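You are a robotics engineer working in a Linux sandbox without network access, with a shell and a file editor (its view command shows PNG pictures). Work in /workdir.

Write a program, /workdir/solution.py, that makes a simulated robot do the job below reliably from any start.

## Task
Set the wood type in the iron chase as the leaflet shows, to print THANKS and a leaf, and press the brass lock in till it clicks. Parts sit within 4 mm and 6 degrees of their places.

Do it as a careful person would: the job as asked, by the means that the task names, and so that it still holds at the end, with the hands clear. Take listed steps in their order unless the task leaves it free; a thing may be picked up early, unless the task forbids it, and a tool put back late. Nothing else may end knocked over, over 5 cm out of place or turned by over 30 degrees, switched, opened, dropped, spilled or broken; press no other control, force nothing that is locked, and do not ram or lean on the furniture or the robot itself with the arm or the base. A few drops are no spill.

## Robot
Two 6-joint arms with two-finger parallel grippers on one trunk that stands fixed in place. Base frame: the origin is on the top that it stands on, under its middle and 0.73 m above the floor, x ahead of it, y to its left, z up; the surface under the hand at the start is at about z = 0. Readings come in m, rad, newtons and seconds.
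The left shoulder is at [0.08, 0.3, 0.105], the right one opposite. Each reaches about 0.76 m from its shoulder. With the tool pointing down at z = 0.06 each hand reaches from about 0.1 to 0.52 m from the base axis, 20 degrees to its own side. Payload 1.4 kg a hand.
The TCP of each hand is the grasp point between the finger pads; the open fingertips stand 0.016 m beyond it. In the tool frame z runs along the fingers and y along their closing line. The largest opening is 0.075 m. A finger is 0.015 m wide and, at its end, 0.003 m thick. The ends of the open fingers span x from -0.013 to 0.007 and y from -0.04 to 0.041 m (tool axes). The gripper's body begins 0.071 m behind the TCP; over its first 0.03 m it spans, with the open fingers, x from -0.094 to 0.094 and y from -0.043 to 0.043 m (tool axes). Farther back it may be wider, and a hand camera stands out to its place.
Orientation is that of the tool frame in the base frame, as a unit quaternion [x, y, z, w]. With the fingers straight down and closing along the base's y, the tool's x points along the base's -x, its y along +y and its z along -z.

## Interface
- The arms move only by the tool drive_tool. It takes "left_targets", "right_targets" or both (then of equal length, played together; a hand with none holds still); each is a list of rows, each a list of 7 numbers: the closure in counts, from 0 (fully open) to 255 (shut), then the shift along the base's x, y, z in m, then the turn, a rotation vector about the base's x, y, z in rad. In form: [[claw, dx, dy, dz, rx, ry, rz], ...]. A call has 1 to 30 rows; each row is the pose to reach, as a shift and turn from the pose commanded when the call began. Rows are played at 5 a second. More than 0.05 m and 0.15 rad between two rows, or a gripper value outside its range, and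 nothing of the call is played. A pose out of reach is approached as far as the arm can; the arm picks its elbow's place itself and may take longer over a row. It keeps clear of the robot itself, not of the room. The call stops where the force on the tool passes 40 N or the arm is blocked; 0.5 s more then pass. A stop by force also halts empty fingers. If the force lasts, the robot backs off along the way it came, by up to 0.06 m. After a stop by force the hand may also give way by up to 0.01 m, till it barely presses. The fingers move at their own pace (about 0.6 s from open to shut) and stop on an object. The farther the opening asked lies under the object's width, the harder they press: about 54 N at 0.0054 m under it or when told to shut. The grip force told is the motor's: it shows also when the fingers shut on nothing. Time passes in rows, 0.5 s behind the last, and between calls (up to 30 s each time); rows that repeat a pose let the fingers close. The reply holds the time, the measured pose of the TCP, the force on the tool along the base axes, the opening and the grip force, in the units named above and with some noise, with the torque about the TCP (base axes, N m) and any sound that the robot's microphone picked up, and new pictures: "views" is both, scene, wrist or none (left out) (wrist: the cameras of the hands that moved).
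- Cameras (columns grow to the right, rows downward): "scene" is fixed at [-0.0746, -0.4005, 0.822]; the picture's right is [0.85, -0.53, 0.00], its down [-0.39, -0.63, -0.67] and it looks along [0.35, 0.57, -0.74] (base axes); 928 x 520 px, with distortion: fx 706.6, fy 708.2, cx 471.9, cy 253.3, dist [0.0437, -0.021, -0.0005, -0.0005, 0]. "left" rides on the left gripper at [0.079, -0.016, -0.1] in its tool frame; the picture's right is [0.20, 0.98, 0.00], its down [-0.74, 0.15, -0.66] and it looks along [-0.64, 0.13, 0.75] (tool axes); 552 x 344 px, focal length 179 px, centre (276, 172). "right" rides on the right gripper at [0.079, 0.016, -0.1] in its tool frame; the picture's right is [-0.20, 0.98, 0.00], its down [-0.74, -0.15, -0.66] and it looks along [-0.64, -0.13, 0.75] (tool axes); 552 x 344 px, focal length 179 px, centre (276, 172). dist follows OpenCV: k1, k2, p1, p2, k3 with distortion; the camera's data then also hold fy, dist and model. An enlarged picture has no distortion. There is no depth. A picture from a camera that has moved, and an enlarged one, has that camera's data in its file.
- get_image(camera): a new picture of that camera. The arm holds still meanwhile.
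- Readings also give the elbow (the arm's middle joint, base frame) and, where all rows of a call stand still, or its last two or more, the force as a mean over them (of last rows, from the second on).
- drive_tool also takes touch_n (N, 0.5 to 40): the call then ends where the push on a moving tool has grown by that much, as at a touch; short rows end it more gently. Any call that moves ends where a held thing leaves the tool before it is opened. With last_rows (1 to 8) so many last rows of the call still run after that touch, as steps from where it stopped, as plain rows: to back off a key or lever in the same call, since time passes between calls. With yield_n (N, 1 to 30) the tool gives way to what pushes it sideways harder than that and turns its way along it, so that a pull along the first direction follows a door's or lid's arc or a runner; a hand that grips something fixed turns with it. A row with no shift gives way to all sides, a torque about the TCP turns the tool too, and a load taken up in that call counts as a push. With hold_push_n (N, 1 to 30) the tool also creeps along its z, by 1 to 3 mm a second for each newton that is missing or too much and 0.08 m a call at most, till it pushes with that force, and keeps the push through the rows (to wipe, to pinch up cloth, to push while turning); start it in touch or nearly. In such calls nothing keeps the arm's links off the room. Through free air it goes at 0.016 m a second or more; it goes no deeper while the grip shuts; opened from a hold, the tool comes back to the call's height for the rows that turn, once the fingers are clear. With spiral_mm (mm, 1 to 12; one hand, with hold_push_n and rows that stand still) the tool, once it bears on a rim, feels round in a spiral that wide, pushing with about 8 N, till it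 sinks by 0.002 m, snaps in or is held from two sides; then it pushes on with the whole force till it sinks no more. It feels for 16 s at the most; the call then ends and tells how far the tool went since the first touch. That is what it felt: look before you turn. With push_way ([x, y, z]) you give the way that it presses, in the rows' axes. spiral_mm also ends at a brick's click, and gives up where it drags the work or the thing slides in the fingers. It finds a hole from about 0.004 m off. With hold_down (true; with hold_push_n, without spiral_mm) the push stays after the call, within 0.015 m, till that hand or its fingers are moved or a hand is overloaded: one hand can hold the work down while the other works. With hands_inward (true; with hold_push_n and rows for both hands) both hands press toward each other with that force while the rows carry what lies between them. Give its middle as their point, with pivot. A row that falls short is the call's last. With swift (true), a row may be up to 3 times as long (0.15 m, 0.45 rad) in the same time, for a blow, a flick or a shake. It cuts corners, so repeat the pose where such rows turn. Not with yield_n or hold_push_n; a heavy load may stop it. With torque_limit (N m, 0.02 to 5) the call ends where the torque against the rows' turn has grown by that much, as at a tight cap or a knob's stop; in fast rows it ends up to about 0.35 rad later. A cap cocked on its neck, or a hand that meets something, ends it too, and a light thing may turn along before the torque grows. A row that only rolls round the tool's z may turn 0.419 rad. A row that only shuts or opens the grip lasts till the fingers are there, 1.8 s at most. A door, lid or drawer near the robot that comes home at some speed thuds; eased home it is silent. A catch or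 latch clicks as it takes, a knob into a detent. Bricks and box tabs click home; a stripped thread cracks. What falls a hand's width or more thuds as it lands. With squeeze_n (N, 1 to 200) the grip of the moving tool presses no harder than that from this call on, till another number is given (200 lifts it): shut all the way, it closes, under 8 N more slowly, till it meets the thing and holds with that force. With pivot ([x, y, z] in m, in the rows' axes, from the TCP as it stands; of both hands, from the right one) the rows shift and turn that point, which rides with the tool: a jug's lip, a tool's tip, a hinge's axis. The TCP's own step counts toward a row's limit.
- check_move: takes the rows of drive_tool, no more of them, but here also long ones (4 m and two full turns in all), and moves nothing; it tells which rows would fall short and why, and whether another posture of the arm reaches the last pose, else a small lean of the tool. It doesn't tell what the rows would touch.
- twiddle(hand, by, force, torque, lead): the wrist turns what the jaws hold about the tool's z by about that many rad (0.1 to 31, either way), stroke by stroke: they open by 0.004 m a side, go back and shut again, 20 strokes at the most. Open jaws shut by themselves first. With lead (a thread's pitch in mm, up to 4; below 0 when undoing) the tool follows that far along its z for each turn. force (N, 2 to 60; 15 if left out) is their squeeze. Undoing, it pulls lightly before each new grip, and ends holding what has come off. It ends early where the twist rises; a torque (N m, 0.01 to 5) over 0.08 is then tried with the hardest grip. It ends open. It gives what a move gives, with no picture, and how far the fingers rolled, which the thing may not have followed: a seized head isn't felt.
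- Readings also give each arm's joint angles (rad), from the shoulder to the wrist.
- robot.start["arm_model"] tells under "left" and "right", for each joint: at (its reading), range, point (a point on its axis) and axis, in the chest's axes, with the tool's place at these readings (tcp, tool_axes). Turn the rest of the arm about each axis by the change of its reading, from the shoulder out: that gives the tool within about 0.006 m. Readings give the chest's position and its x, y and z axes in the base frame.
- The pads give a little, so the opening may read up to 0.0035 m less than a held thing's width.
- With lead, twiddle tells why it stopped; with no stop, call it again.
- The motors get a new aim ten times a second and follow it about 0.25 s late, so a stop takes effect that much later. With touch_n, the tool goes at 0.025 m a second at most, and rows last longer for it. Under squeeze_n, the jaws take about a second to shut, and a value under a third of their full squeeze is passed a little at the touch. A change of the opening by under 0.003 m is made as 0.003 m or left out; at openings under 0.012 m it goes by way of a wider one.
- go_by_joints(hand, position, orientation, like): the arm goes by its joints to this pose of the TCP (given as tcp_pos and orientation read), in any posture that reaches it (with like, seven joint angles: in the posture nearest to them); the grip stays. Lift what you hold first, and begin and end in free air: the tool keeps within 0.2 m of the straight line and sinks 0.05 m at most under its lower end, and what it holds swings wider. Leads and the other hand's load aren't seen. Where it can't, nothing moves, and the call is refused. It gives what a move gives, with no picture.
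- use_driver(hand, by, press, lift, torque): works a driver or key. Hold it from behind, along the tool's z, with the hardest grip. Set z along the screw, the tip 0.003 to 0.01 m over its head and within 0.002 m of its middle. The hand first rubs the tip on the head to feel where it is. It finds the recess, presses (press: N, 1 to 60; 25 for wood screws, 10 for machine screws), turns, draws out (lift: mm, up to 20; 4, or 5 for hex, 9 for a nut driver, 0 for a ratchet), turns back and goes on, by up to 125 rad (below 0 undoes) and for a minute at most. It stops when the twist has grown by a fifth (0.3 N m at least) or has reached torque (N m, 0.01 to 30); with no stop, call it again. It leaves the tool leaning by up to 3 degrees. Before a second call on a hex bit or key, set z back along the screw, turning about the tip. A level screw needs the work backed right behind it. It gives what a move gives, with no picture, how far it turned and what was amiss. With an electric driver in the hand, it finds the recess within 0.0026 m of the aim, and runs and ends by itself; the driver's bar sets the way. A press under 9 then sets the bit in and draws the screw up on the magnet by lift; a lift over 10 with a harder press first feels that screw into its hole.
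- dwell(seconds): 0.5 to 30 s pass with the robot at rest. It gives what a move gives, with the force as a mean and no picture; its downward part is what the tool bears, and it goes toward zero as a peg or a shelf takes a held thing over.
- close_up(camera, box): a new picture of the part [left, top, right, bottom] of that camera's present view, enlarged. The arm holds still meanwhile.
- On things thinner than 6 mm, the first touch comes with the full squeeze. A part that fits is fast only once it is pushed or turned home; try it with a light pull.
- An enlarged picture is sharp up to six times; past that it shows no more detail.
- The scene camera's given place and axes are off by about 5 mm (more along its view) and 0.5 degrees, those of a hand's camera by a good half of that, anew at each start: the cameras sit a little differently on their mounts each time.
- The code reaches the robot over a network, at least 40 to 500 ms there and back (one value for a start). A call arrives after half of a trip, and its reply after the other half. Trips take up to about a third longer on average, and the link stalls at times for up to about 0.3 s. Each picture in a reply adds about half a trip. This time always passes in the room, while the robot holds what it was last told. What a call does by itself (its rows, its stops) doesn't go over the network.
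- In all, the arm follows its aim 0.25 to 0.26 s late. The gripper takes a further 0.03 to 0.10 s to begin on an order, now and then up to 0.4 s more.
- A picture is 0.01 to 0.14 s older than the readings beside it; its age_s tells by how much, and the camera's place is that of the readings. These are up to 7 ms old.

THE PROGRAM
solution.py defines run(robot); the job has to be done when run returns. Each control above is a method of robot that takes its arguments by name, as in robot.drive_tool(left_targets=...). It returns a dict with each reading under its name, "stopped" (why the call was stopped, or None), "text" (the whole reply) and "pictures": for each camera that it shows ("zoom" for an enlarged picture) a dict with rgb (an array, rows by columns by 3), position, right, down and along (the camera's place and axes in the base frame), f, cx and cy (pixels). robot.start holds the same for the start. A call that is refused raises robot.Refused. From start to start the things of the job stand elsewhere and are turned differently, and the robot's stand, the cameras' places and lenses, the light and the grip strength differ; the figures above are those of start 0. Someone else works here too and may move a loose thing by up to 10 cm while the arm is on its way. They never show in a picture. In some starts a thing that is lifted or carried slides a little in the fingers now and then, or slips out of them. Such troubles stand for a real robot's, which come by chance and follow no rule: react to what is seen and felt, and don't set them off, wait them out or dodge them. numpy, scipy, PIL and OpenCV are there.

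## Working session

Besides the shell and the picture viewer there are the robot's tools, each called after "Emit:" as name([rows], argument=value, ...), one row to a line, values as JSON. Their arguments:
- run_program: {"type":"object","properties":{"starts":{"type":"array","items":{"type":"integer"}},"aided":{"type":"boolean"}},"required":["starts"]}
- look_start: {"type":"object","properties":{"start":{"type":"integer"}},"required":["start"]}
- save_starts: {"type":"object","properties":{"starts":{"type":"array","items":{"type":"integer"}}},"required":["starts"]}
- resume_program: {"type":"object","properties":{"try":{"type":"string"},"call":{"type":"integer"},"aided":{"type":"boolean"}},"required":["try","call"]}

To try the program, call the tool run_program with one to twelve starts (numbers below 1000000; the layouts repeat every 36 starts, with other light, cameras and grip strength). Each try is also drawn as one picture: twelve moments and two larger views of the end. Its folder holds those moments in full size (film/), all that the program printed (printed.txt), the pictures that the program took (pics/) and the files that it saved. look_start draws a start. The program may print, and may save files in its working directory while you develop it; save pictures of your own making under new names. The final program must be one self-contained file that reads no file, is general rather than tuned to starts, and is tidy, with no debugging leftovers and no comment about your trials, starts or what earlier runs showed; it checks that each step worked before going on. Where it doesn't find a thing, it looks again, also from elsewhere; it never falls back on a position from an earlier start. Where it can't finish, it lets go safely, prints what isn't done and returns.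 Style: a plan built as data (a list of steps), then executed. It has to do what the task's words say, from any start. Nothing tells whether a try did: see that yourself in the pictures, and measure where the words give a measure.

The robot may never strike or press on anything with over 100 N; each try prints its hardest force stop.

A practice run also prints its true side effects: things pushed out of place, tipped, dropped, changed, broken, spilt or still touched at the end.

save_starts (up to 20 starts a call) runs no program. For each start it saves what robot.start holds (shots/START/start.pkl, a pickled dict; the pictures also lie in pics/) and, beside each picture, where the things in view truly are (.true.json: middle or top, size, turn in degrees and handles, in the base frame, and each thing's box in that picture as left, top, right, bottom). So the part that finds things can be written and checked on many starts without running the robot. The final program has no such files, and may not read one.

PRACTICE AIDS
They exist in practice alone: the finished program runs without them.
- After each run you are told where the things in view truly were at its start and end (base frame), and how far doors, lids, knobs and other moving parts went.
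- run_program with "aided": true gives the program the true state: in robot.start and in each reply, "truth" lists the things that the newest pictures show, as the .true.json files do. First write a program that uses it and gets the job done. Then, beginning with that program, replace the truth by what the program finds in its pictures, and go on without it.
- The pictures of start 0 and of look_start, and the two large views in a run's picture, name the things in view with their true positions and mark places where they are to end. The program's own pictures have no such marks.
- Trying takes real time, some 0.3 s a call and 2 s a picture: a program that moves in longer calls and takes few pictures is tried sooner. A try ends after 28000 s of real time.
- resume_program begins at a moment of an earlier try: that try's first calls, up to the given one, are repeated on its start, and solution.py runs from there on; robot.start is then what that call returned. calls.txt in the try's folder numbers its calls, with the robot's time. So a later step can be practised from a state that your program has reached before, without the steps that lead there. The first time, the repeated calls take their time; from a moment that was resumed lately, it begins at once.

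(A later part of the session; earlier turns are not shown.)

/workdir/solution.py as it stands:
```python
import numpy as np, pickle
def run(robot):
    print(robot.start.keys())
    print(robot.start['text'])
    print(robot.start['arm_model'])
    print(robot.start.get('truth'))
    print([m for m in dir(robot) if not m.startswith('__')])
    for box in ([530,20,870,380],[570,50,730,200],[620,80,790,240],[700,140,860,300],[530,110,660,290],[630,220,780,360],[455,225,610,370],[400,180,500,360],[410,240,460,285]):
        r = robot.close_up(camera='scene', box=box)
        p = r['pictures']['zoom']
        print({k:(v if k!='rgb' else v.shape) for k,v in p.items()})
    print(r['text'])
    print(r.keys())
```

View /workdir/runs/002_start0/pics/001_zoom.png

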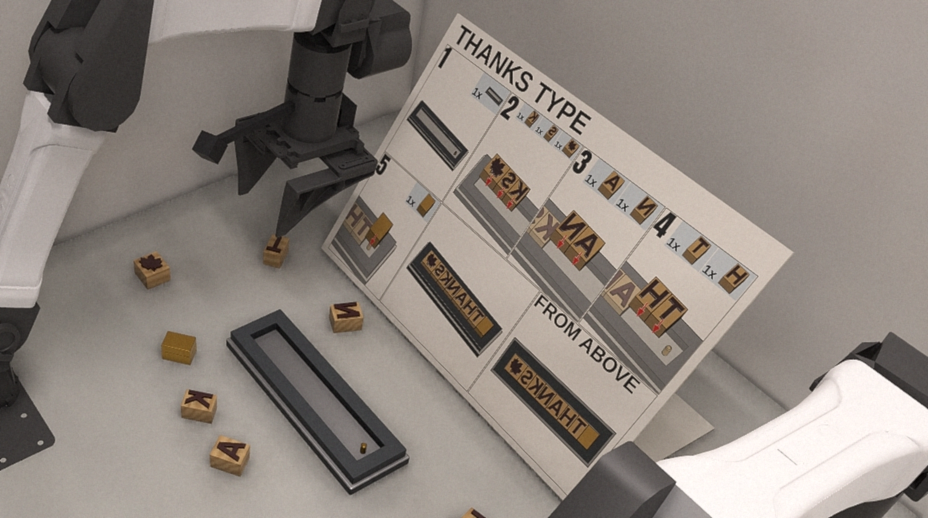

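View /workdir/runs/002_start0/pics/003_zoom.png

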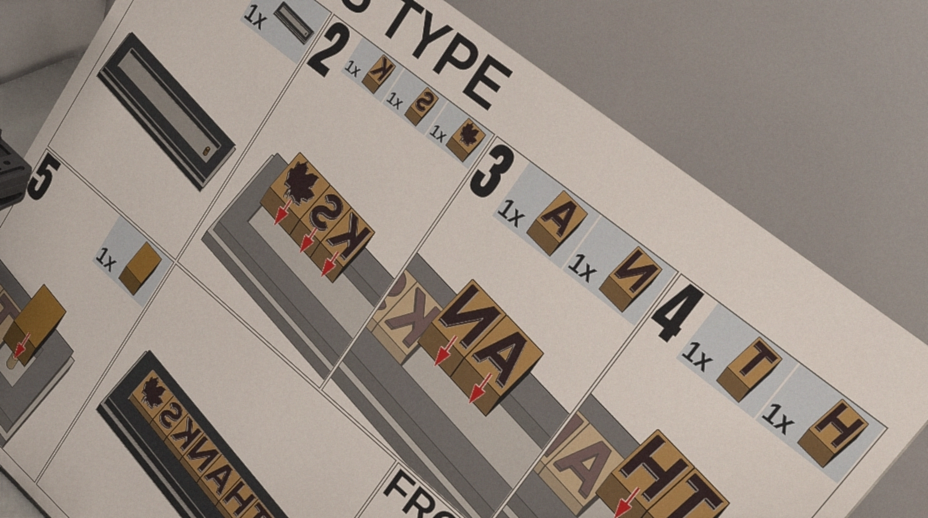

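View /workdir/runs/002_start0/pics/005_zoom.png

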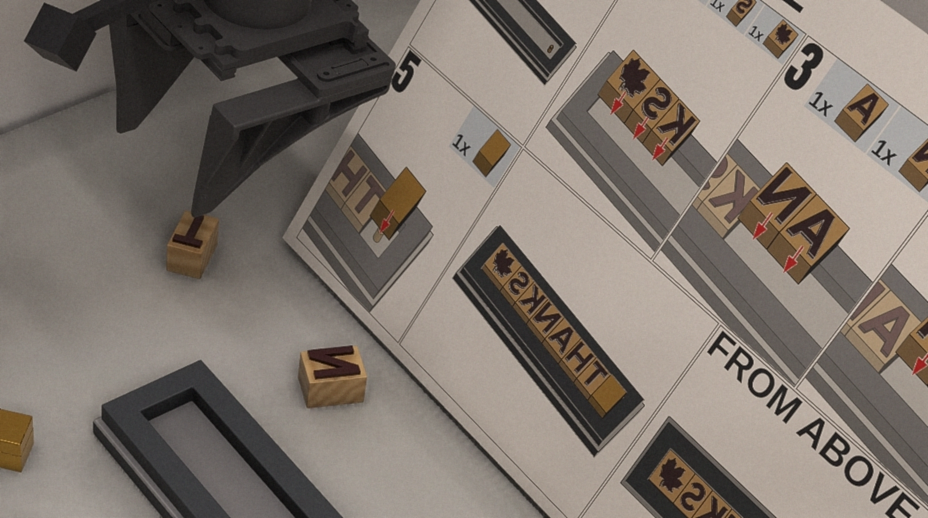

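View /workdir/runs/002_start0/pics/007_zoom.png

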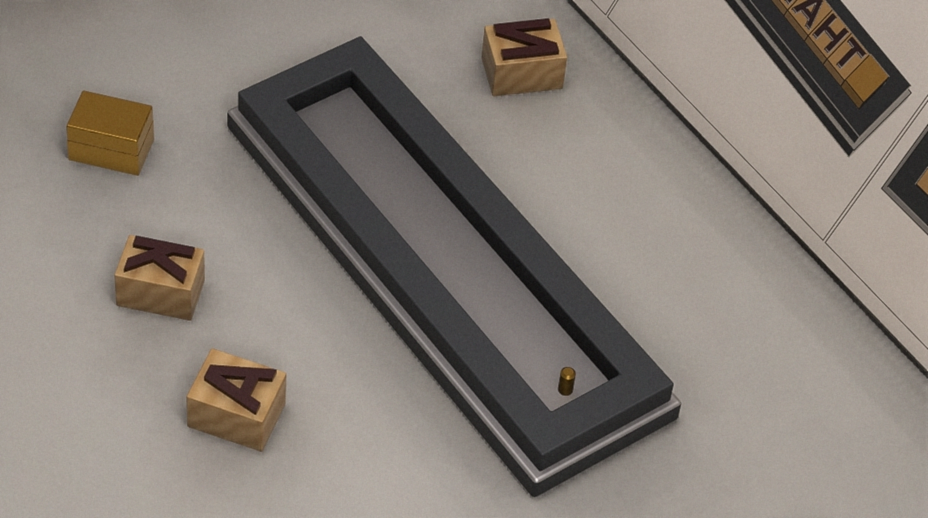

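View /workdir/runs/002_start0/film.png

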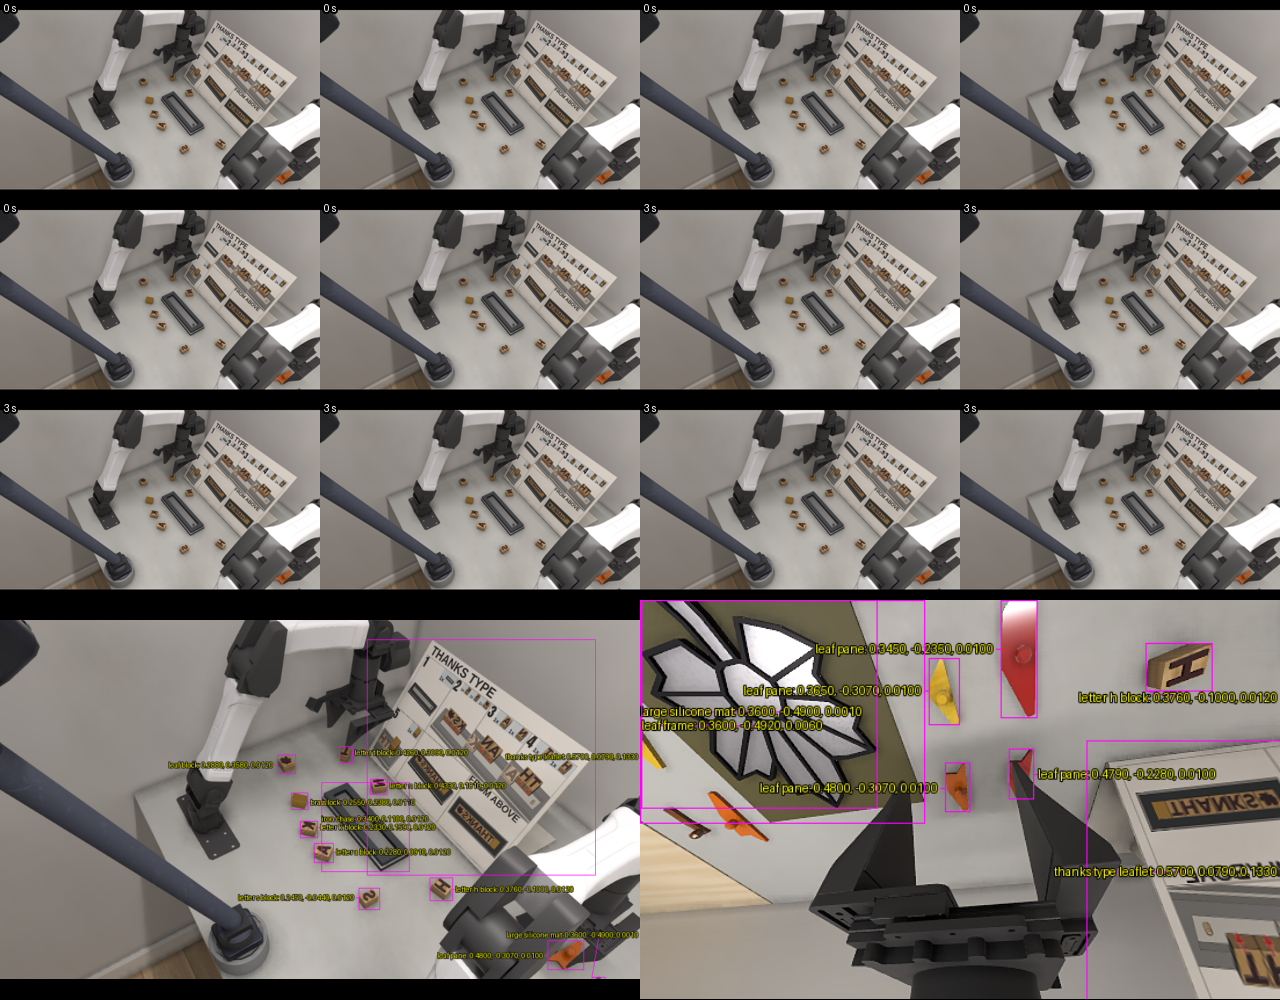

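```bash
cd /workdir; cat > lay.py <<'EOF'
import json,glob,pickle,numpy as np,cv2
ims=[]
for s in range(20):
    st=pickle.load(open(f'shots/{s}/start.pkl','rb'))
    th={}
    for c in ('scene','left','right'):
        for t in json.load(open(f'shots/{s}/pics/000_{c}.true.json'))['things']:
            th[t['name']]=t
    print(s, np.round(st['pictures']['scene']['position'],3), st['pictures']['scene']['f'], st['left_tcp_pos'], st['chest position'])
    print('   ', '; '.join(f"{k.replace('letter ','').replace(' block','')} {t['centre'][0]:.3f},{t['centre'][1]:.3f},{t['centre'][2]:.3f},{t['yaw']:.0f}" for k,t in th.items() if 'block' in k or 'lock' in k or 'chase' in k or 'leaflet' in k))
    print('      other:', [k for k in th if not( 'block' in k or 'lock' in k or 'chase' in k or 'leaflet' in k)])
    ims.append(cv2.resize(st['pictures']['scene']['rgb'][:,:,::-1],(464,260),interpolation=cv2.INTER_AREA))
cv2.imwrite('m.png',np.vstack([np.hstack(ims[i*4:i*4+4]) for i in range(5)]))
EOF
python3 lay.py
```

```text
0 [-0.075 -0.4    0.822] 706.6 [0.3976, 0.2972, 0.1043] [-0.0, 0.0001, 0.105]
    leaf 0.288,0.358,0.012,-1; s 0.245,-0.044,0.012,90; k 0.233,0.159,0.012,44; n 0.433,0.181,0.012,67; a 0.228,0.091,0.012,36; h 0.376,-0.100,0.012,-167; t 0.426,0.309,0.012,128; brass lock 0.255,0.238,0.011,-138; iron chase 0.340,0.110,0.012,-90; thanks type leaflet 0.570,0.079,0.133,-91
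      other: ['leaf pane', 'large silicone mat', 'leaf frame']
1 [-0.154 -0.401  0.824] 706.6 [0.3962, 0.2969, 0.1166] [0.0001, 0.0001, 0.1051]
    leaf 0.298,0.357,0.012,142; s 0.096,-0.049,0.012,43; k 0.392,0.090,0.012,-158; n 0.387,-0.054,0.012,128; a 0.180,0.123,0.012,-36; h 0.073,0.141,0.012,10; t 0.236,-0.052,0.012,-97; brass lock 0.379,0.201,0.011,-173; iron chase 0.290,0.110,0.012,-90; thanks type leaflet 0.534,0.096,0.133,-94
      other: ['leaf pane', 'large silicone mat', 'leaf frame']
2 [-0.48  -0.544  0.991] 706.6 [0.3963, 0.2967, 0.1139] [-0.0001, -0.0001, 0.1049]
    leaf 0.412,0.302,0.012,-179; s 0.325,-0.021,0.012,-131; k 0.203,0.211,0.012,173; n 0.411,0.125,0.012,-148; a 0.469,-0.048,0.012,100; h 0.259,0.243,0.012,-142; t 0.218,-0.003,0.012,-111; brass lock 0.273,0.410,0.011,29; iron chase 0.340,0.210,0.012,-90; thanks type leaflet 0.590,0.214,0.133,-101
      other: ['leaf pane', 'leaf frame', 'large silicone mat']
3 [-0.384 -0.541  0.494] 706.6 [0.3979, 0.2968, 0.1071] [0.0001, -0.0, 0.105]
    leaf 0.259,0.179,0.012,-60; s 0.407,0.247,0.012,-179; n 0.266,0.305,0.012,-61; a 0.384,-0.008,0.012,-4; h 0.303,0.467,0.012,176; t 0.314,0.516,0.012,178; brass lock 0.399,0.088,0.011,16; iron chase 0.340,0.260,0.012,-90; thanks type leaflet 0.577,0.352,0.133,-99
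      other: ['leaf frame', 'large silicone mat', 'leaf pane']
4 [-0.398 -0.464  0.698] 706.6 [0.3954, 0.2978, 0.1148] [0.0, -0.0001, 0.1051]
    leaf 0.370,0.155,0.012,60; s 0.256,-0.051,0.012,51; k 0.304,0.257,0.012,-97; n 0.300,-0.133,0.012,-47; a 0.067,-0.105,0.012,31; h 0.381,0.216,0.012,-144; t 0.191,0.064,0.012,61; brass lock 0.281,0.370,0.011,123; iron chase 0.290,0.110,0.012,-90; thanks type leaflet 0.528,0.095,0.133,-90
      other: ['leaf pane', 'large silicone mat']
5 [-0.133 -0.507  0.697] 706.6 [0.3966, 0.297, 0.1141] [0.0001, -0.0, 0.105]
    leaf 0.243,0.286,0.012,3; s 0.319,-0.083,0.012,-93; k 0.297,0.401,0.012,-176; n 0.165,0.043,0.012,-52; a 0.418,0.118,0.012,-152; h 0.102,0.142,0.012,146; t 0.384,0.285,0.012,116; brass lock 0.266,0.229,0.011,118; iron chase 0.340,0.110,0.012,-90; thanks type leaflet 0.570,0.123,0.133,-92
      other: ['leaf pane', 'large silicone mat', 'leaf frame']
6 [-0.143 -0.502  0.834] 706.6 [0.3967, 0.2968, 0.1134] [0.0, -0.0001, 0.1051]
    leaf 0.174,0.015,0.012,96; s 0.293,-0.065,0.012,161; k 0.347,0.321,0.012,18; n 0.330,-0.013,0.012,-81; a 0.147,0.120,0.012,30; h 0.411,0.059,0.012,-167; t 0.253,0.239,0.012,-56; brass lock 0.435,-0.063,0.011,-131; thanks type leaflet 0.546,0.265,0.133,-89; iron chase 0.340,0.160,0.012,-90
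      other: ['leaf pane', 'large silicone mat', 'leaf frame']
7 [-0.137 -0.408  0.808] 582.2 [0.3988, 0.2968, 0.1181] [-0.0001, 0.0001, 0.1049]
    leaf 0.390,0.329,0.012,-100; s 0.276,0.115,0.012,178; k 0.191,0.115,0.012,142; n 0.511,-0.101,0.012,-110; a 0.218,-0.063,0.012,130; h 0.264,0.261,0.012,78; t 0.235,0.343,0.012,93; brass lock 0.183,-0.206,0.011,-75; thanks type leaflet 0.543,0.170,0.133,-88; iron chase 0.340,0.110,0.012,-90
      other: ['leaf pane']
8 [-0.116 -0.396  0.882] 706.6 [0.3986, 0.297, 0.121] [-0.0, -0.0001, 0.1049]
    leaf 0.301,0.396,0.012,-1; s 0.307,-0.081,0.012,48; k 0.389,0.220,0.012,-66; n 0.188,0.377,0.012,166; a 0.183,0.228,0.012,127; h 0.394,0.417,0.012,124; t 0.238,0.038,0.012,-129; brass lock 0.390,0.087,0.011,-78; iron chase 0.290,0.210,0.012,-90; thanks type leaflet 0.532,0.154,0.133,-91
      other: ['leaf pane', 'leaf frame', 'large silicone mat']
9 [-0.24  -0.416  0.776] 706.6 [0.3984, 0.2968, 0.1019] [0.0002, 0.0001, 0.1051]
    leaf 0.161,0.247,0.012,142; s 0.415,0.151,0.012,-21; k 0.419,0.097,0.012,101; n 0.191,0.113,0.012,58; a 0.222,0.050,0.012,126; h 0.166,0.305,0.012,145; t 0.275,0.400,0.012,61; brass lock 0.383,0.309,0.011,-164; iron chase 0.340,0.160,0.012,-90
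      other: ['leaf pane', 'large silicone mat', 'leaf frame']
10 [-0.383  0.745  0.82 ] 602.1 [0.3972, 0.2969, 0.1136] [0.0001, -0.0001, 0.1051]
    leaf 0.061,0.650,0.012,7; s 0.367,0.486,0.012,115; k 0.218,0.451,0.012,-155; n 0.311,0.350,0.012,19; a 0.326,0.229,0.012,-111; h 0.366,0.635,0.012,-44; t 0.169,0.622,0.012,142; thanks type leaflet 0.539,0.491,0.133,-79
      other: ['leaf pane', 'leaf frame']
11 [-0.285 -0.433  0.719] 706.6 [0.3976, 0.2971, 0.1117] [-0.0001, 0.0001, 0.105]
    leaf 0.391,0.012,0.012,34; s 0.219,-0.099,0.012,36; k 0.163,0.184,0.012,-49; n 0.201,0.044,0.012,-129; a 0.320,-0.135,0.012,-9; h 0.166,0.245,0.012,-34; t 0.223,0.364,0.012,166; brass lock 0.348,0.289,0.011,-138; thanks type leaflet 0.551,0.159,0.133,-91; iron chase 0.290,0.110,0.012,-90
      other: ['leaf pane', 'large silicone mat', 'leaf frame']
12 [-0.322  0.432  0.752] 706.6 [0.3949, 0.2967, 0.1153] [-0.0, -0.0, 0.1048]
    leaf 0.258,0.105,0.012,106; s 0.196,0.147,0.012,-133; k 0.251,0.418,0.012,-41; n 0.230,0.212,0.012,-37; a 0.346,-0.002,0.012,34; h 0.132,0.438,0.012,180; t 0.345,0.376,0.012,-67; brass lock 0.124,0.010,0.011,-2; iron chase 0.340,0.210,0.012,-90; thanks type leaflet 0.545,0.246,0.133,-79
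      other: ['leaf pane', 'leaf frame', 'large silicone mat']
13 [-0.034 -0.48   0.833] 674.4 [0.397, 0.2974, 0.1133] [-0.0001, -0.0001, 0.1049]
    leaf 0.218,0.193,0.012,-178; s 0.161,0.246,0.012,90; k 0.200,0.349,0.012,134; n 0.292,0.095,0.012,-142; a 0.256,0.295,0.012,150; h 0.424,0.515,0.012,-122; t 0.199,0.450,0.012,-53; brass lock 0.393,0.094,0.011,167; iron chase 0.340,0.260,0.012,-90; thanks type leaflet 0.595,0.280,0.133,-80
      other: ['leaf frame', 'large silicone mat', 'leaf pane']
14 [-0.236 -0.556  0.618] 706.6 [0.396, 0.2968, 0.1141] [-0.0, 0.0001, 0.1051]
    leaf 0.232,0.373,0.012,-20; s 0.363,-0.018,0.012,102; k 0.247,0.276,0.012,1; n 0.135,-0.101,0.012,81; a 0.299,-0.047,0.012,56; h 0.378,0.332,0.012,37; t 0.264,-0.103,0.012,-161; brass lock 0.243,0.087,0.011,-134; iron chase 0.340,0.160,0.012,-90
      other: ['leaf pane', 'large silicone mat', 'leaf frame']
15 [-0.212 -0.527  0.727] 706.6 [0.398, 0.2973, 0.1166] [-0.0001, -0.0002, 0.1049]
    leaf 0.221,0.117,0.012,-103; s 0.304,0.004,0.012,41; k 0.239,0.266,0.012,145; n 0.176,-0.001,0.012,-145; a 0.233,-0.071,0.012,-143; h 0.351,0.310,0.012,123; t 0.114,0.151,0.012,32; brass lock 0.130,0.079,0.011,95; iron chase 0.340,0.160,0.012,-90
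      other: ['leaf pane', 'large silicone mat', 'leaf frame']
16 [-0.305 -0.988  1.356] 706.6 [0.3987, 0.2972, 0.115] [-0.0001, 0.0, 0.105]
    leaf 0.226,0.326,0.012,162; s 0.311,-0.164,0.012,-163; k 0.389,0.380,0.012,40; n 0.205,0.073,0.012,27; a 0.126,-0.069,0.012,164; h 0.101,0.151,0.012,173; t 0.221,0.205,0.012,70; brass lock 0.261,-0.101,0.011,-154; thanks type leaflet 0.535,0.126,0.133,-85; iron chase 0.340,0.110,0.012,-90
      other: ['leaf pane']
17 [-0.144 -0.364  0.821] 689.7 [0.3975, 0.2968, 0.1133] [0.0002, -0.0002, 0.1052]
    leaf 0.401,0.269,0.012,-90; s 0.294,-0.132,0.012,-37; k 0.270,0.162,0.012,152; n 0.167,-0.121,0.012,-156; a 0.397,-0.088,0.012,175; h 0.193,-0.037,0.012,-95; t 0.415,0.014,0.012,118; brass lock 0.176,0.326,0.011,36; iron chase 0.340,0.110,0.012,-90; thanks type leaflet 0.581,0.154,0.133,-96
      other: ['leaf pane']
18 [-0.27  -0.61   0.431] 706.6 [0.3946, 0.2978, 0.1138] [-0.0001, 0.0001, 0.1048]
    leaf 0.233,0.348,0.012,112; s 0.162,-0.073,0.012,89; k 0.354,0.308,0.012,-158; n 0.313,-0.010,0.012,50; a 0.220,0.076,0.012,106; h 0.291,0.401,0.012,-62; t 0.289,0.319,0.012,12; brass lock 0.386,-0.048,0.011,54; iron chase 0.340,0.160,0.012,-90; thanks type leaflet 0.567,0.213,0.133,-93
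      other: ['leaf pane', 'large silicone mat']
19 [-0.126 -0.103  1.009] 706.6 [0.3974, 0.2969, 0.1084] [-0.0001, -0.0, 0.1049]
    leaf 0.509,0.322,0.012,64; s 0.327,-0.042,0.012,-135; k 0.260,0.079,0.012,8; n 0.223,-0.162,0.012,144; a 0.143,0.062,0.012,-23; h 0.394,0.271,0.012,-146; t 0.244,0.270,0.012,126; brass lock 0.383,-0.121,0.011,-152; iron chase 0.340,0.110,0.012,-90
      other: ['leaf pane', 'large silicone mat']
```

View /workdir/m.png

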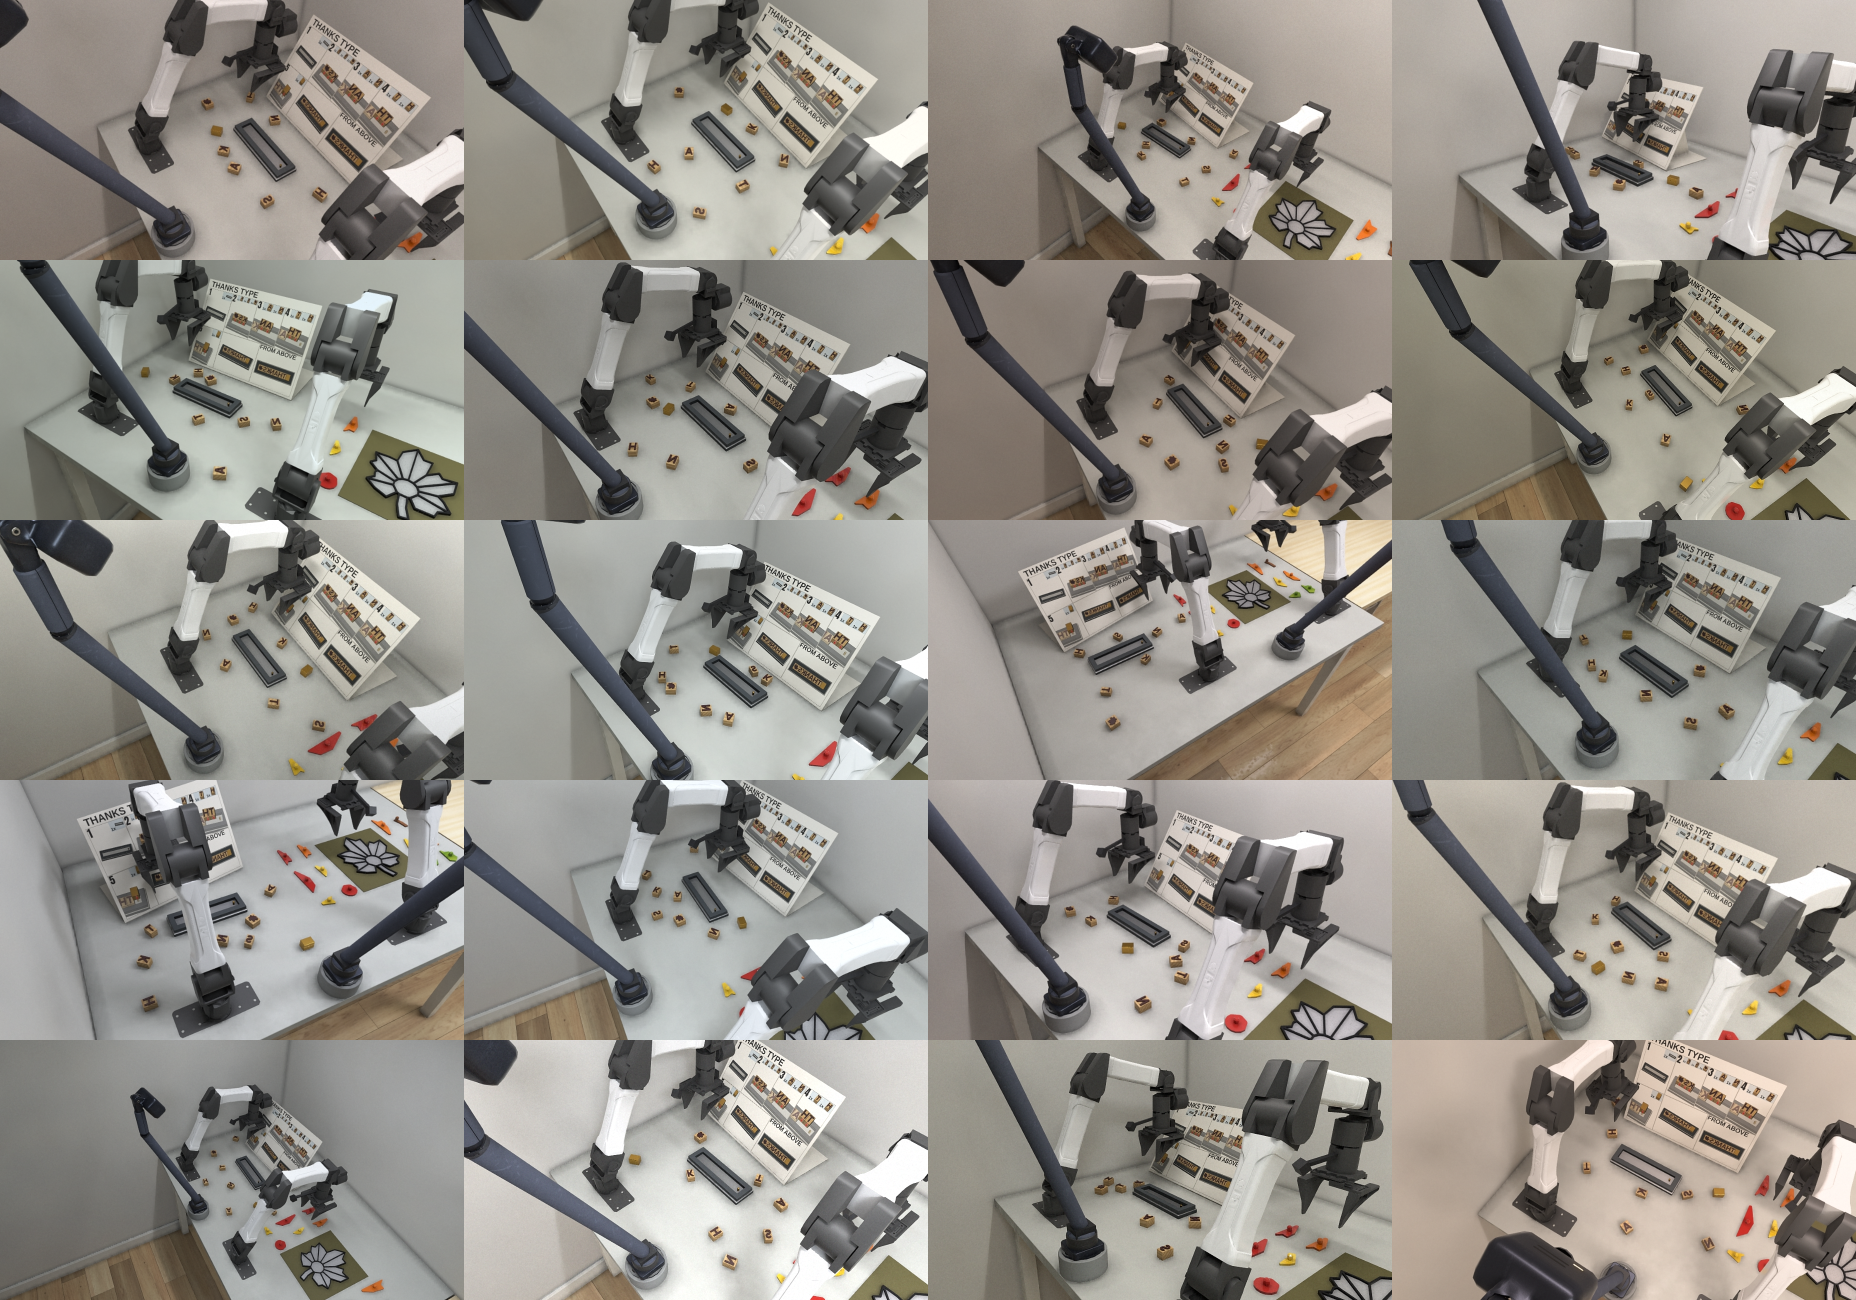

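```bash
cd /workdir; python3 - <<'EOF'
import pickle,json,numpy as np
for s in range(20):
    st=pickle.load(open(f'shots/{s}/start.pkl','rb'))
    p=st['pictures']
    print(s,[(c,p[c]['rgb'].shape[:2],p[c]['f'],p[c]['cx'],p[c]['cy'],p[c].get('dist')) for c in ('scene','left')])
EOF
mkdir -p dev; cat > dev/base.py <<'EOF'
import numpy as np, pickle, cv2
from scipy.spatial.transform import Rotation as Rot
np.set_printoptions(precision=4, suppress=True, linewidth=200)
DOWN = np.diag([-1.,1.,-1.])
def rz(a): return Rot.from_rotvec([0,0,a]).as_matrix()
class R0:
    def __init__(s, robot):
        s.r=robot; s.state=dict(robot.start); s.log=[('start',{},s.slim(robot.start))]; s.claw={'left':0,'right':0}
    def slim(s,r):
        d={k:v for k,v in r.items() if k!='pictures'}
        d['pictures']={c:{k:v for k,v in p.items() if k!='rgb'} for c,p in r.get('pictures',{}).items()}
        return d
    def call(s,name,**kw):
        r=getattr(s.r,name)(**kw)
        s.state.update(r); s.log.append((name,kw,s.slim(r)))
        if r.get('stopped'): print('STOPPED',len(s.log)-1,r['stopped'])
        return r
    def save(s): pickle.dump(s.log,open('log.pkl','wb'))
    def pose(s,h): return np.array(s.state[h+'_tcp_pos']), Rot.from_quat(s.state[h+'_orientation']).as_matrix()
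    def shift(s,h,d,w=(0,0,0),step=0.03,hold=2,claw=None,**kw):
        if claw is not None: s.claw[h]=claw
        d=np.array(d,float); w=np.array(w,float)
        n=max(1,int(np.ceil(max(np.linalg.norm(d)/step,np.linalg.norm(w)/0.14))))
        rows=[[s.claw[h],*(d*min(1,(i+1)/n)),*(w*min(1,(i+1)/n))] for i in range(n+hold)]
        return s.call('drive_tool',**{h+'_targets':[[float(x) for x in r] for r in rows]},**kw)
    def go(s,h,p,R,**kw):
        p0,R0_=s.pose(h)
        return s.shift(h,np.array(p)-p0,Rot.from_matrix(R@R0_.T).as_rotvec(),**kw)
    def err(s,h,p,R):
        p0,R0_=s.pose(h)
        return np.round((p0-p)*1000,1), np.round(np.degrees(Rot.from_matrix(R0_@R.T).as_rotvec()),2)
    def zoom(s,cam,box): return s.call('close_up',camera=cam,box=[float(b) for b in box])['pictures']['zoom']
EOF
cat > dev/e1.py <<'EOF'
def run(robot):
    b=R0(robot); h='left'
    R=rz(-np.pi/2)@DOWN
    r=b.go(h,[0.34,0.25,0.13],DOWN); print(r['text'])
    for p in ([0.34,0.11,0.13],[0.34,0.11,0.08],[0.34,0.16,0.06],[0.34,0.04,0.06]):
        for i in range(3):
            r=b.go(h,p,R); print(p,b.err(h,p,R), b.state['left_joint angles'], b.state['left_force'])
        r=b.call('get_image',camera='left'); print(r['text'])
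        b.zoom('left',[0,0,552,344])
        b.zoom('left',[138,40,414,212])
    b.zoom('scene',[400,100,700,400])
    b.save()
EOF
cat dev/base.py dev/e1.py > solution.py
```

```text
0 [('scene', (520, 928), 706.6, 471.9, 253.3, array([ 0.0437, -0.021 , -0.0005, -0.0005,  0.    ])), ('left', (344, 552), 178.8, 276.0, 172.0, None)]
1 [('scene', (520, 928), 706.6, 471.9, 253.3, array([ 0.0437, -0.021 , -0.0005, -0.0005,  0.    ])), ('left', (344, 552), 178.8, 276.0, 172.0, None)]
2 [('scene', (520, 928), 706.6, 471.9, 253.3, array([ 0.0437, -0.021 , -0.0005, -0.0005,  0.    ])), ('left', (344, 552), 178.8, 276.0, 172.0, None)]
3 [('scene', (520, 928), 706.6, 471.9, 253.3, array([ 0.0437, -0.021 , -0.0005, -0.0005,  0.    ])), ('left', (344, 552), 178.8, 276.0, 172.0, None)]
4 [('scene', (520, 928), 706.6, 471.9, 253.3, array([ 0.0437, -0.021 , -0.0005, -0.0005,  0.    ])), ('left', (344, 552), 178.8, 276.0, 172.0, None)]
5 [('scene', (520, 928), 706.6, 471.9, 253.3, array([ 0.0437, -0.021 , -0.0005, -0.0005,  0.    ])), ('left', (344, 552), 178.8, 276.0, 172.0, None)]
6 [('scene', (520, 928), 706.6, 471.9, 253.3, array([ 0.0437, -0.021 , -0.0005, -0.0005,  0.    ])), ('left', (344, 552), 178.8, 276.0, 172.0, None)]
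7 [('scene', (520, 928), 582.2, 471.9, 253.3, array([ 0.0437, -0.021 , -0.0005, -0.0005,  0.    ])), ('left', (344, 552), 178.8, 276.0, 172.0, None)]
8 [('scene', (520, 928), 706.6, 471.9, 253.3, array([ 0.0437, -0.021 , -0.0005, -0.0005,  0.    ])), ('left', (344, 552), 178.8, 276.0, 172.0, None)]
9 [('scene', (520, 928), 706.6, 471.9, 253.3, array([ 0.0437, -0.021 , -0.0005, -0.0005,  0.    ])), ('left', (344, 552), 178.8, 276.0, 172.0, None)]
10 [('scene', (520, 928), 602.1, 471.9, 253.3, array([ 0.0437, -0.021 , -0.0005, -0.0005,  0.    ])), ('left', (344, 552), 178.8, 276.0, 172.0, None)]
11 [('scene', (520, 928), 706.6, 471.9, 253.3, array([ 0.0437, -0.021 , -0.0005, -0.0005,  0.    ])), ('left', (344, 552), 178.8, 276.0, 172.0, None)]
12 [('scene', (520, 928), 706.6, 471.9, 253.3, array([ 0.0437, -0.021 , -0.0005, -0.0005,  0.    ])), ('left', (344, 552), 178.8, 276.0, 172.0, None)]
13 [('scene', (520, 928), 674.4, 471.9, 253.3, array([ 0.0437, -0.021 , -0.0005, -0.0005,  0.    ])), ('left', (344, 552), 178.8, 276.0, 172.0, None)]
14 [('scene', (520, 928), 706.6, 471.9, 253.3, array([ 0.0437, -0.021 , -0.0005, -0.0005,  0.    ])), ('left', (344, 552), 178.8, 276.0, 172.0, None)]
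15 [('scene', (520, 928), 706.6, 471.9, 253.3, array([ 0.0437, -0.021 , -0.0005, -0.0005,  0.    ])), ('left', (344, 552), 178.8, 276.0, 172.0, None)]
16 [('scene', (520, 928), 706.6, 471.9, 253.3, array([ 0.0437, -0.021 , -0.0005, -0.0005,  0.    ])), ('left', (344, 552), 178.8, 276.0, 172.0, None)]
17 [('scene', (520, 928), 689.7, 471.9, 253.3, array([ 0.0437, -0.021 , -0.0005, -0.0005,  0.    ])), ('left', (344, 552), 178.8, 276.0, 172.0, None)]
18 [('scene', (520, 928), 706.6, 471.9, 253.3, array([ 0.0437, -0.021 , -0.0005, -0.0005,  0.    ])), ('left', (344, 552), 178.8, 276.0, 172.0, None)]
19 [('scene', (520, 928), 706.6, 471.9, 253.3, array([ 0.0437, -0.021 , -0.0005, -0.0005,  0.    ])), ('left', (344, 552), 178.8, 276.0, 172.0, None)]
```

Emit:
run_program(starts=[0])

```text
start 0: the program ran to its end; ended at 25 s after 26 calls; force stops 0; side effects: none; picture: runs/003_start0/film.png
truly, at the start (base frame, m): leaf block middle [0.288, 0.358, 0.012], turned -1.0 degrees; letter s block middle [0.245, -0.044, 0.012], turned 90.0 degrees; letter k block middle [0.233, 0.159, 0.012], turned 44.0 degrees; letter n block middle [0.433, 0.181, 0.012], turned 67.0 degrees; letter a block middle [0.228, 0.091, 0.012], turned 36.0 degrees; letter h block middle [0.376, -0.1, 0.012], turned -167.0 degrees; letter t block middle [0.426, 0.309, 0.012], turned 128.0 degrees; brass lock middle [0.255, 0.238, 0.011], turned -138.0 degrees; leaf pane middle [0.365, -0.307, 0.01], turned -165.0 degrees; leaf pane middle [0.48, -0.307, 0.01], turned 35.0 degrees; leaf pane middle [0.345, -0.235, 0.01], turned 91.0 degrees; leaf pane middle [0.479, -0.228, 0.01], turned 134.0 degrees; iron chase middle [0.34, 0.11, 0.012], turned -90.0 degrees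; large silicone mat middle [0.36, -0.49, 0.001], turned -90.0 degrees; leaf frame middle [0.36, -0.492, 0.006], turned -90.0 degrees; thanks type leaflet middle [0.57, 0.079, 0.133], turned -91.0 degrees
truly, at the end (base frame, m): leaf block middle [0.288, 0.358, 0.012], turned -1.0 degrees; letter s block middle [0.245, -0.044, 0.012], turned 90.0 degrees; letter k block middle [0.233, 0.159, 0.012], turned 44.0 degrees; letter n block middle [0.433, 0.181, 0.012], turned 67.0 degrees; letter a block middle [0.228, 0.091, 0.012], turned 36.0 degrees; letter h block middle [0.376, -0.1, 0.012], turned -167.0 degrees; letter t block middle [0.426, 0.309, 0.012], turned 128.0 degrees; brass lock middle [0.255, 0.238, 0.011], turned -138.0 degrees; iron chase middle [0.34, 0.11, 0.012], turned -90.0 degrees; leaf pane middle [0.365, -0.307, 0.01], turned -165.0 degrees; leaf pane middle [0.48, -0.307, 0.01], turned 35.0 degrees; leaf pane middle [0.345, -0.235, 0.01], turned 91.0 degrees; leaf pane middle [0.479, -0.228, 0.01], turned 134.0 degrees; thanks type leaflet middle [0.57, 0.079, 0.133], turned -91.0 degrees; large silicone mat middle [0.36, -0.49, 0.001], turned -90.0 degrees; leaf frame middle [0.36, -0.492, 0.006], turned -90.0 degrees
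.0, -0.001, -0.002]
left_force: [1.7, 0.2, 0.3]
left_mean force: [2.67, -0.18, 1.1]
left_wrist_torque: [-0.03, 0.01, 0.01]
left_opening: 0.075
left_grip_force: 0.0
left_joint angles: [0.152, 0.218, 0.0, 1.56, 1.365, 1.569, 0.148]
left_elbow: [0.136, 0.288, 0.363]
right_tcp_pos: [0.398, -0.297, 0.1206]
right_orientation: [0.0, 1.0, 0.001, -0.014]
right_force: [-0.8, 0.6, 0.7]
right_mean force: [-0.09, 0.04, -0.21]
right_wrist_torque: [0.0, 0.0, 0.02]
right_opening: 0.075
right_grip_force: 0.0
right_joint angles: [0.007, 0.459, 0.0, 1.279, 1.431, 1.567, 0.007]
right_elbow: [0.1971, -0.299, 0.342]
left joints allow a turn about the tool's z of: [2.269, -1.92]
chest position: [-0.0, 0.0001, 0.105]
chest axes: [[1.0, 0.0, 0.0], [0.0, 1.0, 0.0], [0.0, 0.0, 1.0]]
[0.34, 0.11, 0.13] (array([-0.3,  0.9,  0.5]), array([-0.41, -0.24,  0.32])) [0.693, 0.353, 0.0, 1.386, 1.396, 1.567, -0.871] [-0.4, 1.0, -0.7]
[0.34, 0.11, 0.13] (array([ 0. , -0.7, -0.4]), array([ 0.08, -0.08, -0.  ])) [0.698, 0.361, 0.0, 1.377, 1.401, 1.573, -0.871] [-1.1, 0.5, 0.0]
[0.34, 0.11, 0.13] (array([ 0. , -0.5, -0.3]), array([ 0.08, -0.08, -0.  ])) [0.698, 0.361, 0.0, 1.377, 1.401, 1.573, -0.871] [-0.5, 0.5, 0.3]
taken
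[0.34, 0.11, 0.08] (array([0. , 0.1, 3.2]), array([ 0.  , -0.16, -0.08])) [0.696, 0.365, 0.0, 1.559, 1.216, 1.573, -0.876] [0.2, 0.2, -0.2]
[0.34, 0.11, 0.08] (array([-0.4,  0.3, -0.8]), array([ 0.16,  0.  , -0.08])) [0.696, 0.367, 0.0, 1.573, 1.204, 1.573, -0.874] [-0.4, 0.1, 0.9]
[0.34, 0.11, 0.08] (array([-0.4,  0. , -2.1]), array([-0.16,  0.16, -0.  ])) [0.695, 0.367, 0.0, 1.576, 1.199, 1.566, -0.878] [0.5, -0.2, -0.6]
taken
[0.34, 0.16, 0.06] (array([ 0.3, -0.6, -1.1]), array([ 0.08,  0.57, -0.  ])) [0.579, 0.279, 0.0, 1.77, 1.101, 1.567, -0.99] [1.4, -1.4, 0.4]
[0.34, 0.16, 0.06] (array([-1. ,  0.6, -0.8]), array([-0.16, -0.  ,  0.16])) [0.579, 0.264, 0.0, 1.789, 1.087, 1.567, -0.99] [-0.3, 0.0, 0.4]
[0.34, 0.16, 0.06] (array([ 0.4, -0.3,  1.2]), array([ 0.08, -0.24,  0.08])) [0.583, 0.265, 0.0, 1.778, 1.094, 1.574, -0.986] [-0.6, 0.4, -1.1]
taken
[0.34, 0.04, 0.06] (array([ 0.7, -1. ,  0.2]), array([-0.32, -0.32, -0.16])) [0.827, 0.567, 0.0, 1.349, 1.216, 1.571, -0.745] [1.6, -0.2, 0.1]
[0.34, 0.04, 0.06] (array([0.7, 0.4, 0.9]), array([-0.16, -0.  , -0.  ])) [0.824, 0.569, 0.0, 1.347, 1.225, 1.569, -0.747] [0.4, 0.1, 0.2]
[0.34, 0.04, 0.06] (array([-0.8,  0.2, -0.4]), array([ 0.41,  0.24, -0.  ])) [0.829, 0.574, 0.0, 1.346, 1.23, 1.573, -0.744] [-1.6, 1.4, -0.3]
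taken
```

```bash
cd /workdir; ls runs/003_start0 runs/003_start0/pics | tr '\n' ' '; head -12 runs/003_start0/printed.txt; cat > mont.py <<'EOF'
import sys,cv2,numpy as np
# usage: mont.py out cols width files...
out=sys.argv[1]; cols=int(sys.argv[2]); w=int(sys.argv[3]); fs=sys.argv[4:]
ims=[cv2.imread(f) for f in fs]
h=max(int(i.shape[0]*w/i.shape[1]) for i in ims)
o=[]
for f,i in zip(fs,ims):
    c=np.zeros((h,w,3),np.uint8); j=cv2.resize(i,(w,int(i.shape[0]*w/i.shape[1])),interpolation=cv2.INTER_AREA); c[:j.shape[0]]=j
    cv2.putText(c,f.split('/')[-1][:-4],(3,14),0,0.45,(0,255,255),1); o.append(c)
while len(o)%cols: o.append(np.zeros((h,w,3),np.uint8))
cv2.imwrite(out,np.vstack([np.hstack(o[i:i+cols]) for i in range(0,len(o),cols)]))
EOF
python3 mont.py m.png 2 700 $(ls runs/003_start0/pics/*zoom.png | head -8); python3 -c "
import cv2,glob
for f in sorted(glob.glob('runs/003_start0/pics/*zoom.png'))[:2]: print(cv2.imread(f).shape, open(f[:-3]+'json').read())"
```

```text
runs/003_start0: calls.txt film film.png log.pkl pics printed.txt solution.py  runs/003_start0/pics: 000_left.json 000_left.png 000_right.json 000_right.png 000_scene.json 000_scene.png 006_left.json 006_left.png 007_zoom.json 007_zoom.png 008_zoom.json 008_zoom.png 013_left.json 013_left.png 014_zoom.json 014_zoom.png 015_zoom.json 015_zoom.png 020_left.json 020_left.png 021_zoom.json 021_zoom.png 022_zoom.json 022_zoom.png 027_left.json 027_left.png 028_zoom.json 028_zoom.png 029_zoom.json 029_zoom.png 030_zoom.json 030_zoom.png clock: 1.6
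left_tcp_pos: [0.341, 0.2504, 0.1308]
left_orientation: [0.002, 1.0, -0.001, -0.002]
left_force: [1.7, 0.2, 0.3]
left_mean force: [2.67, -0.18, 1.1]
left_wrist_torque: [-0.03, 0.01, 0.01]
left_opening: 0.075
left_grip_force: 0.0
left_joint angles: [0.152, 0.218, 0.0, 1.56, 1.365, 1.569, 0.148]
left_elbow: [0.136, 0.288, 0.363]
right_tcp_pos: [0.398, -0.297, 0.1206]
right_orientation: [0.0, 1.0, 0.001, -0.014]
(344, 552, 3) {"position": [0.3231, 0.1883, 0.2294], "right": [0.979, 0.2038, 0.0021], "down": [0.1527, -0.7399, 0.6552], "along": [0.1351, -0.6412, -0.7554], "f": 178.8, "cx": 276.0, "cy": 172.0, "age_s": 0.041}
(344, 552, 3) {"position": [0.3231, 0.1883, 0.2294], "right": [0.979, 0.2038, 0.0021], "down": [0.1527, -0.7399, 0.6552], "along": [0.1351, -0.6412, -0.7554], "f": 357.6, "cx": 276.0, "cy": 264.0, "age_s": 0.05}
```

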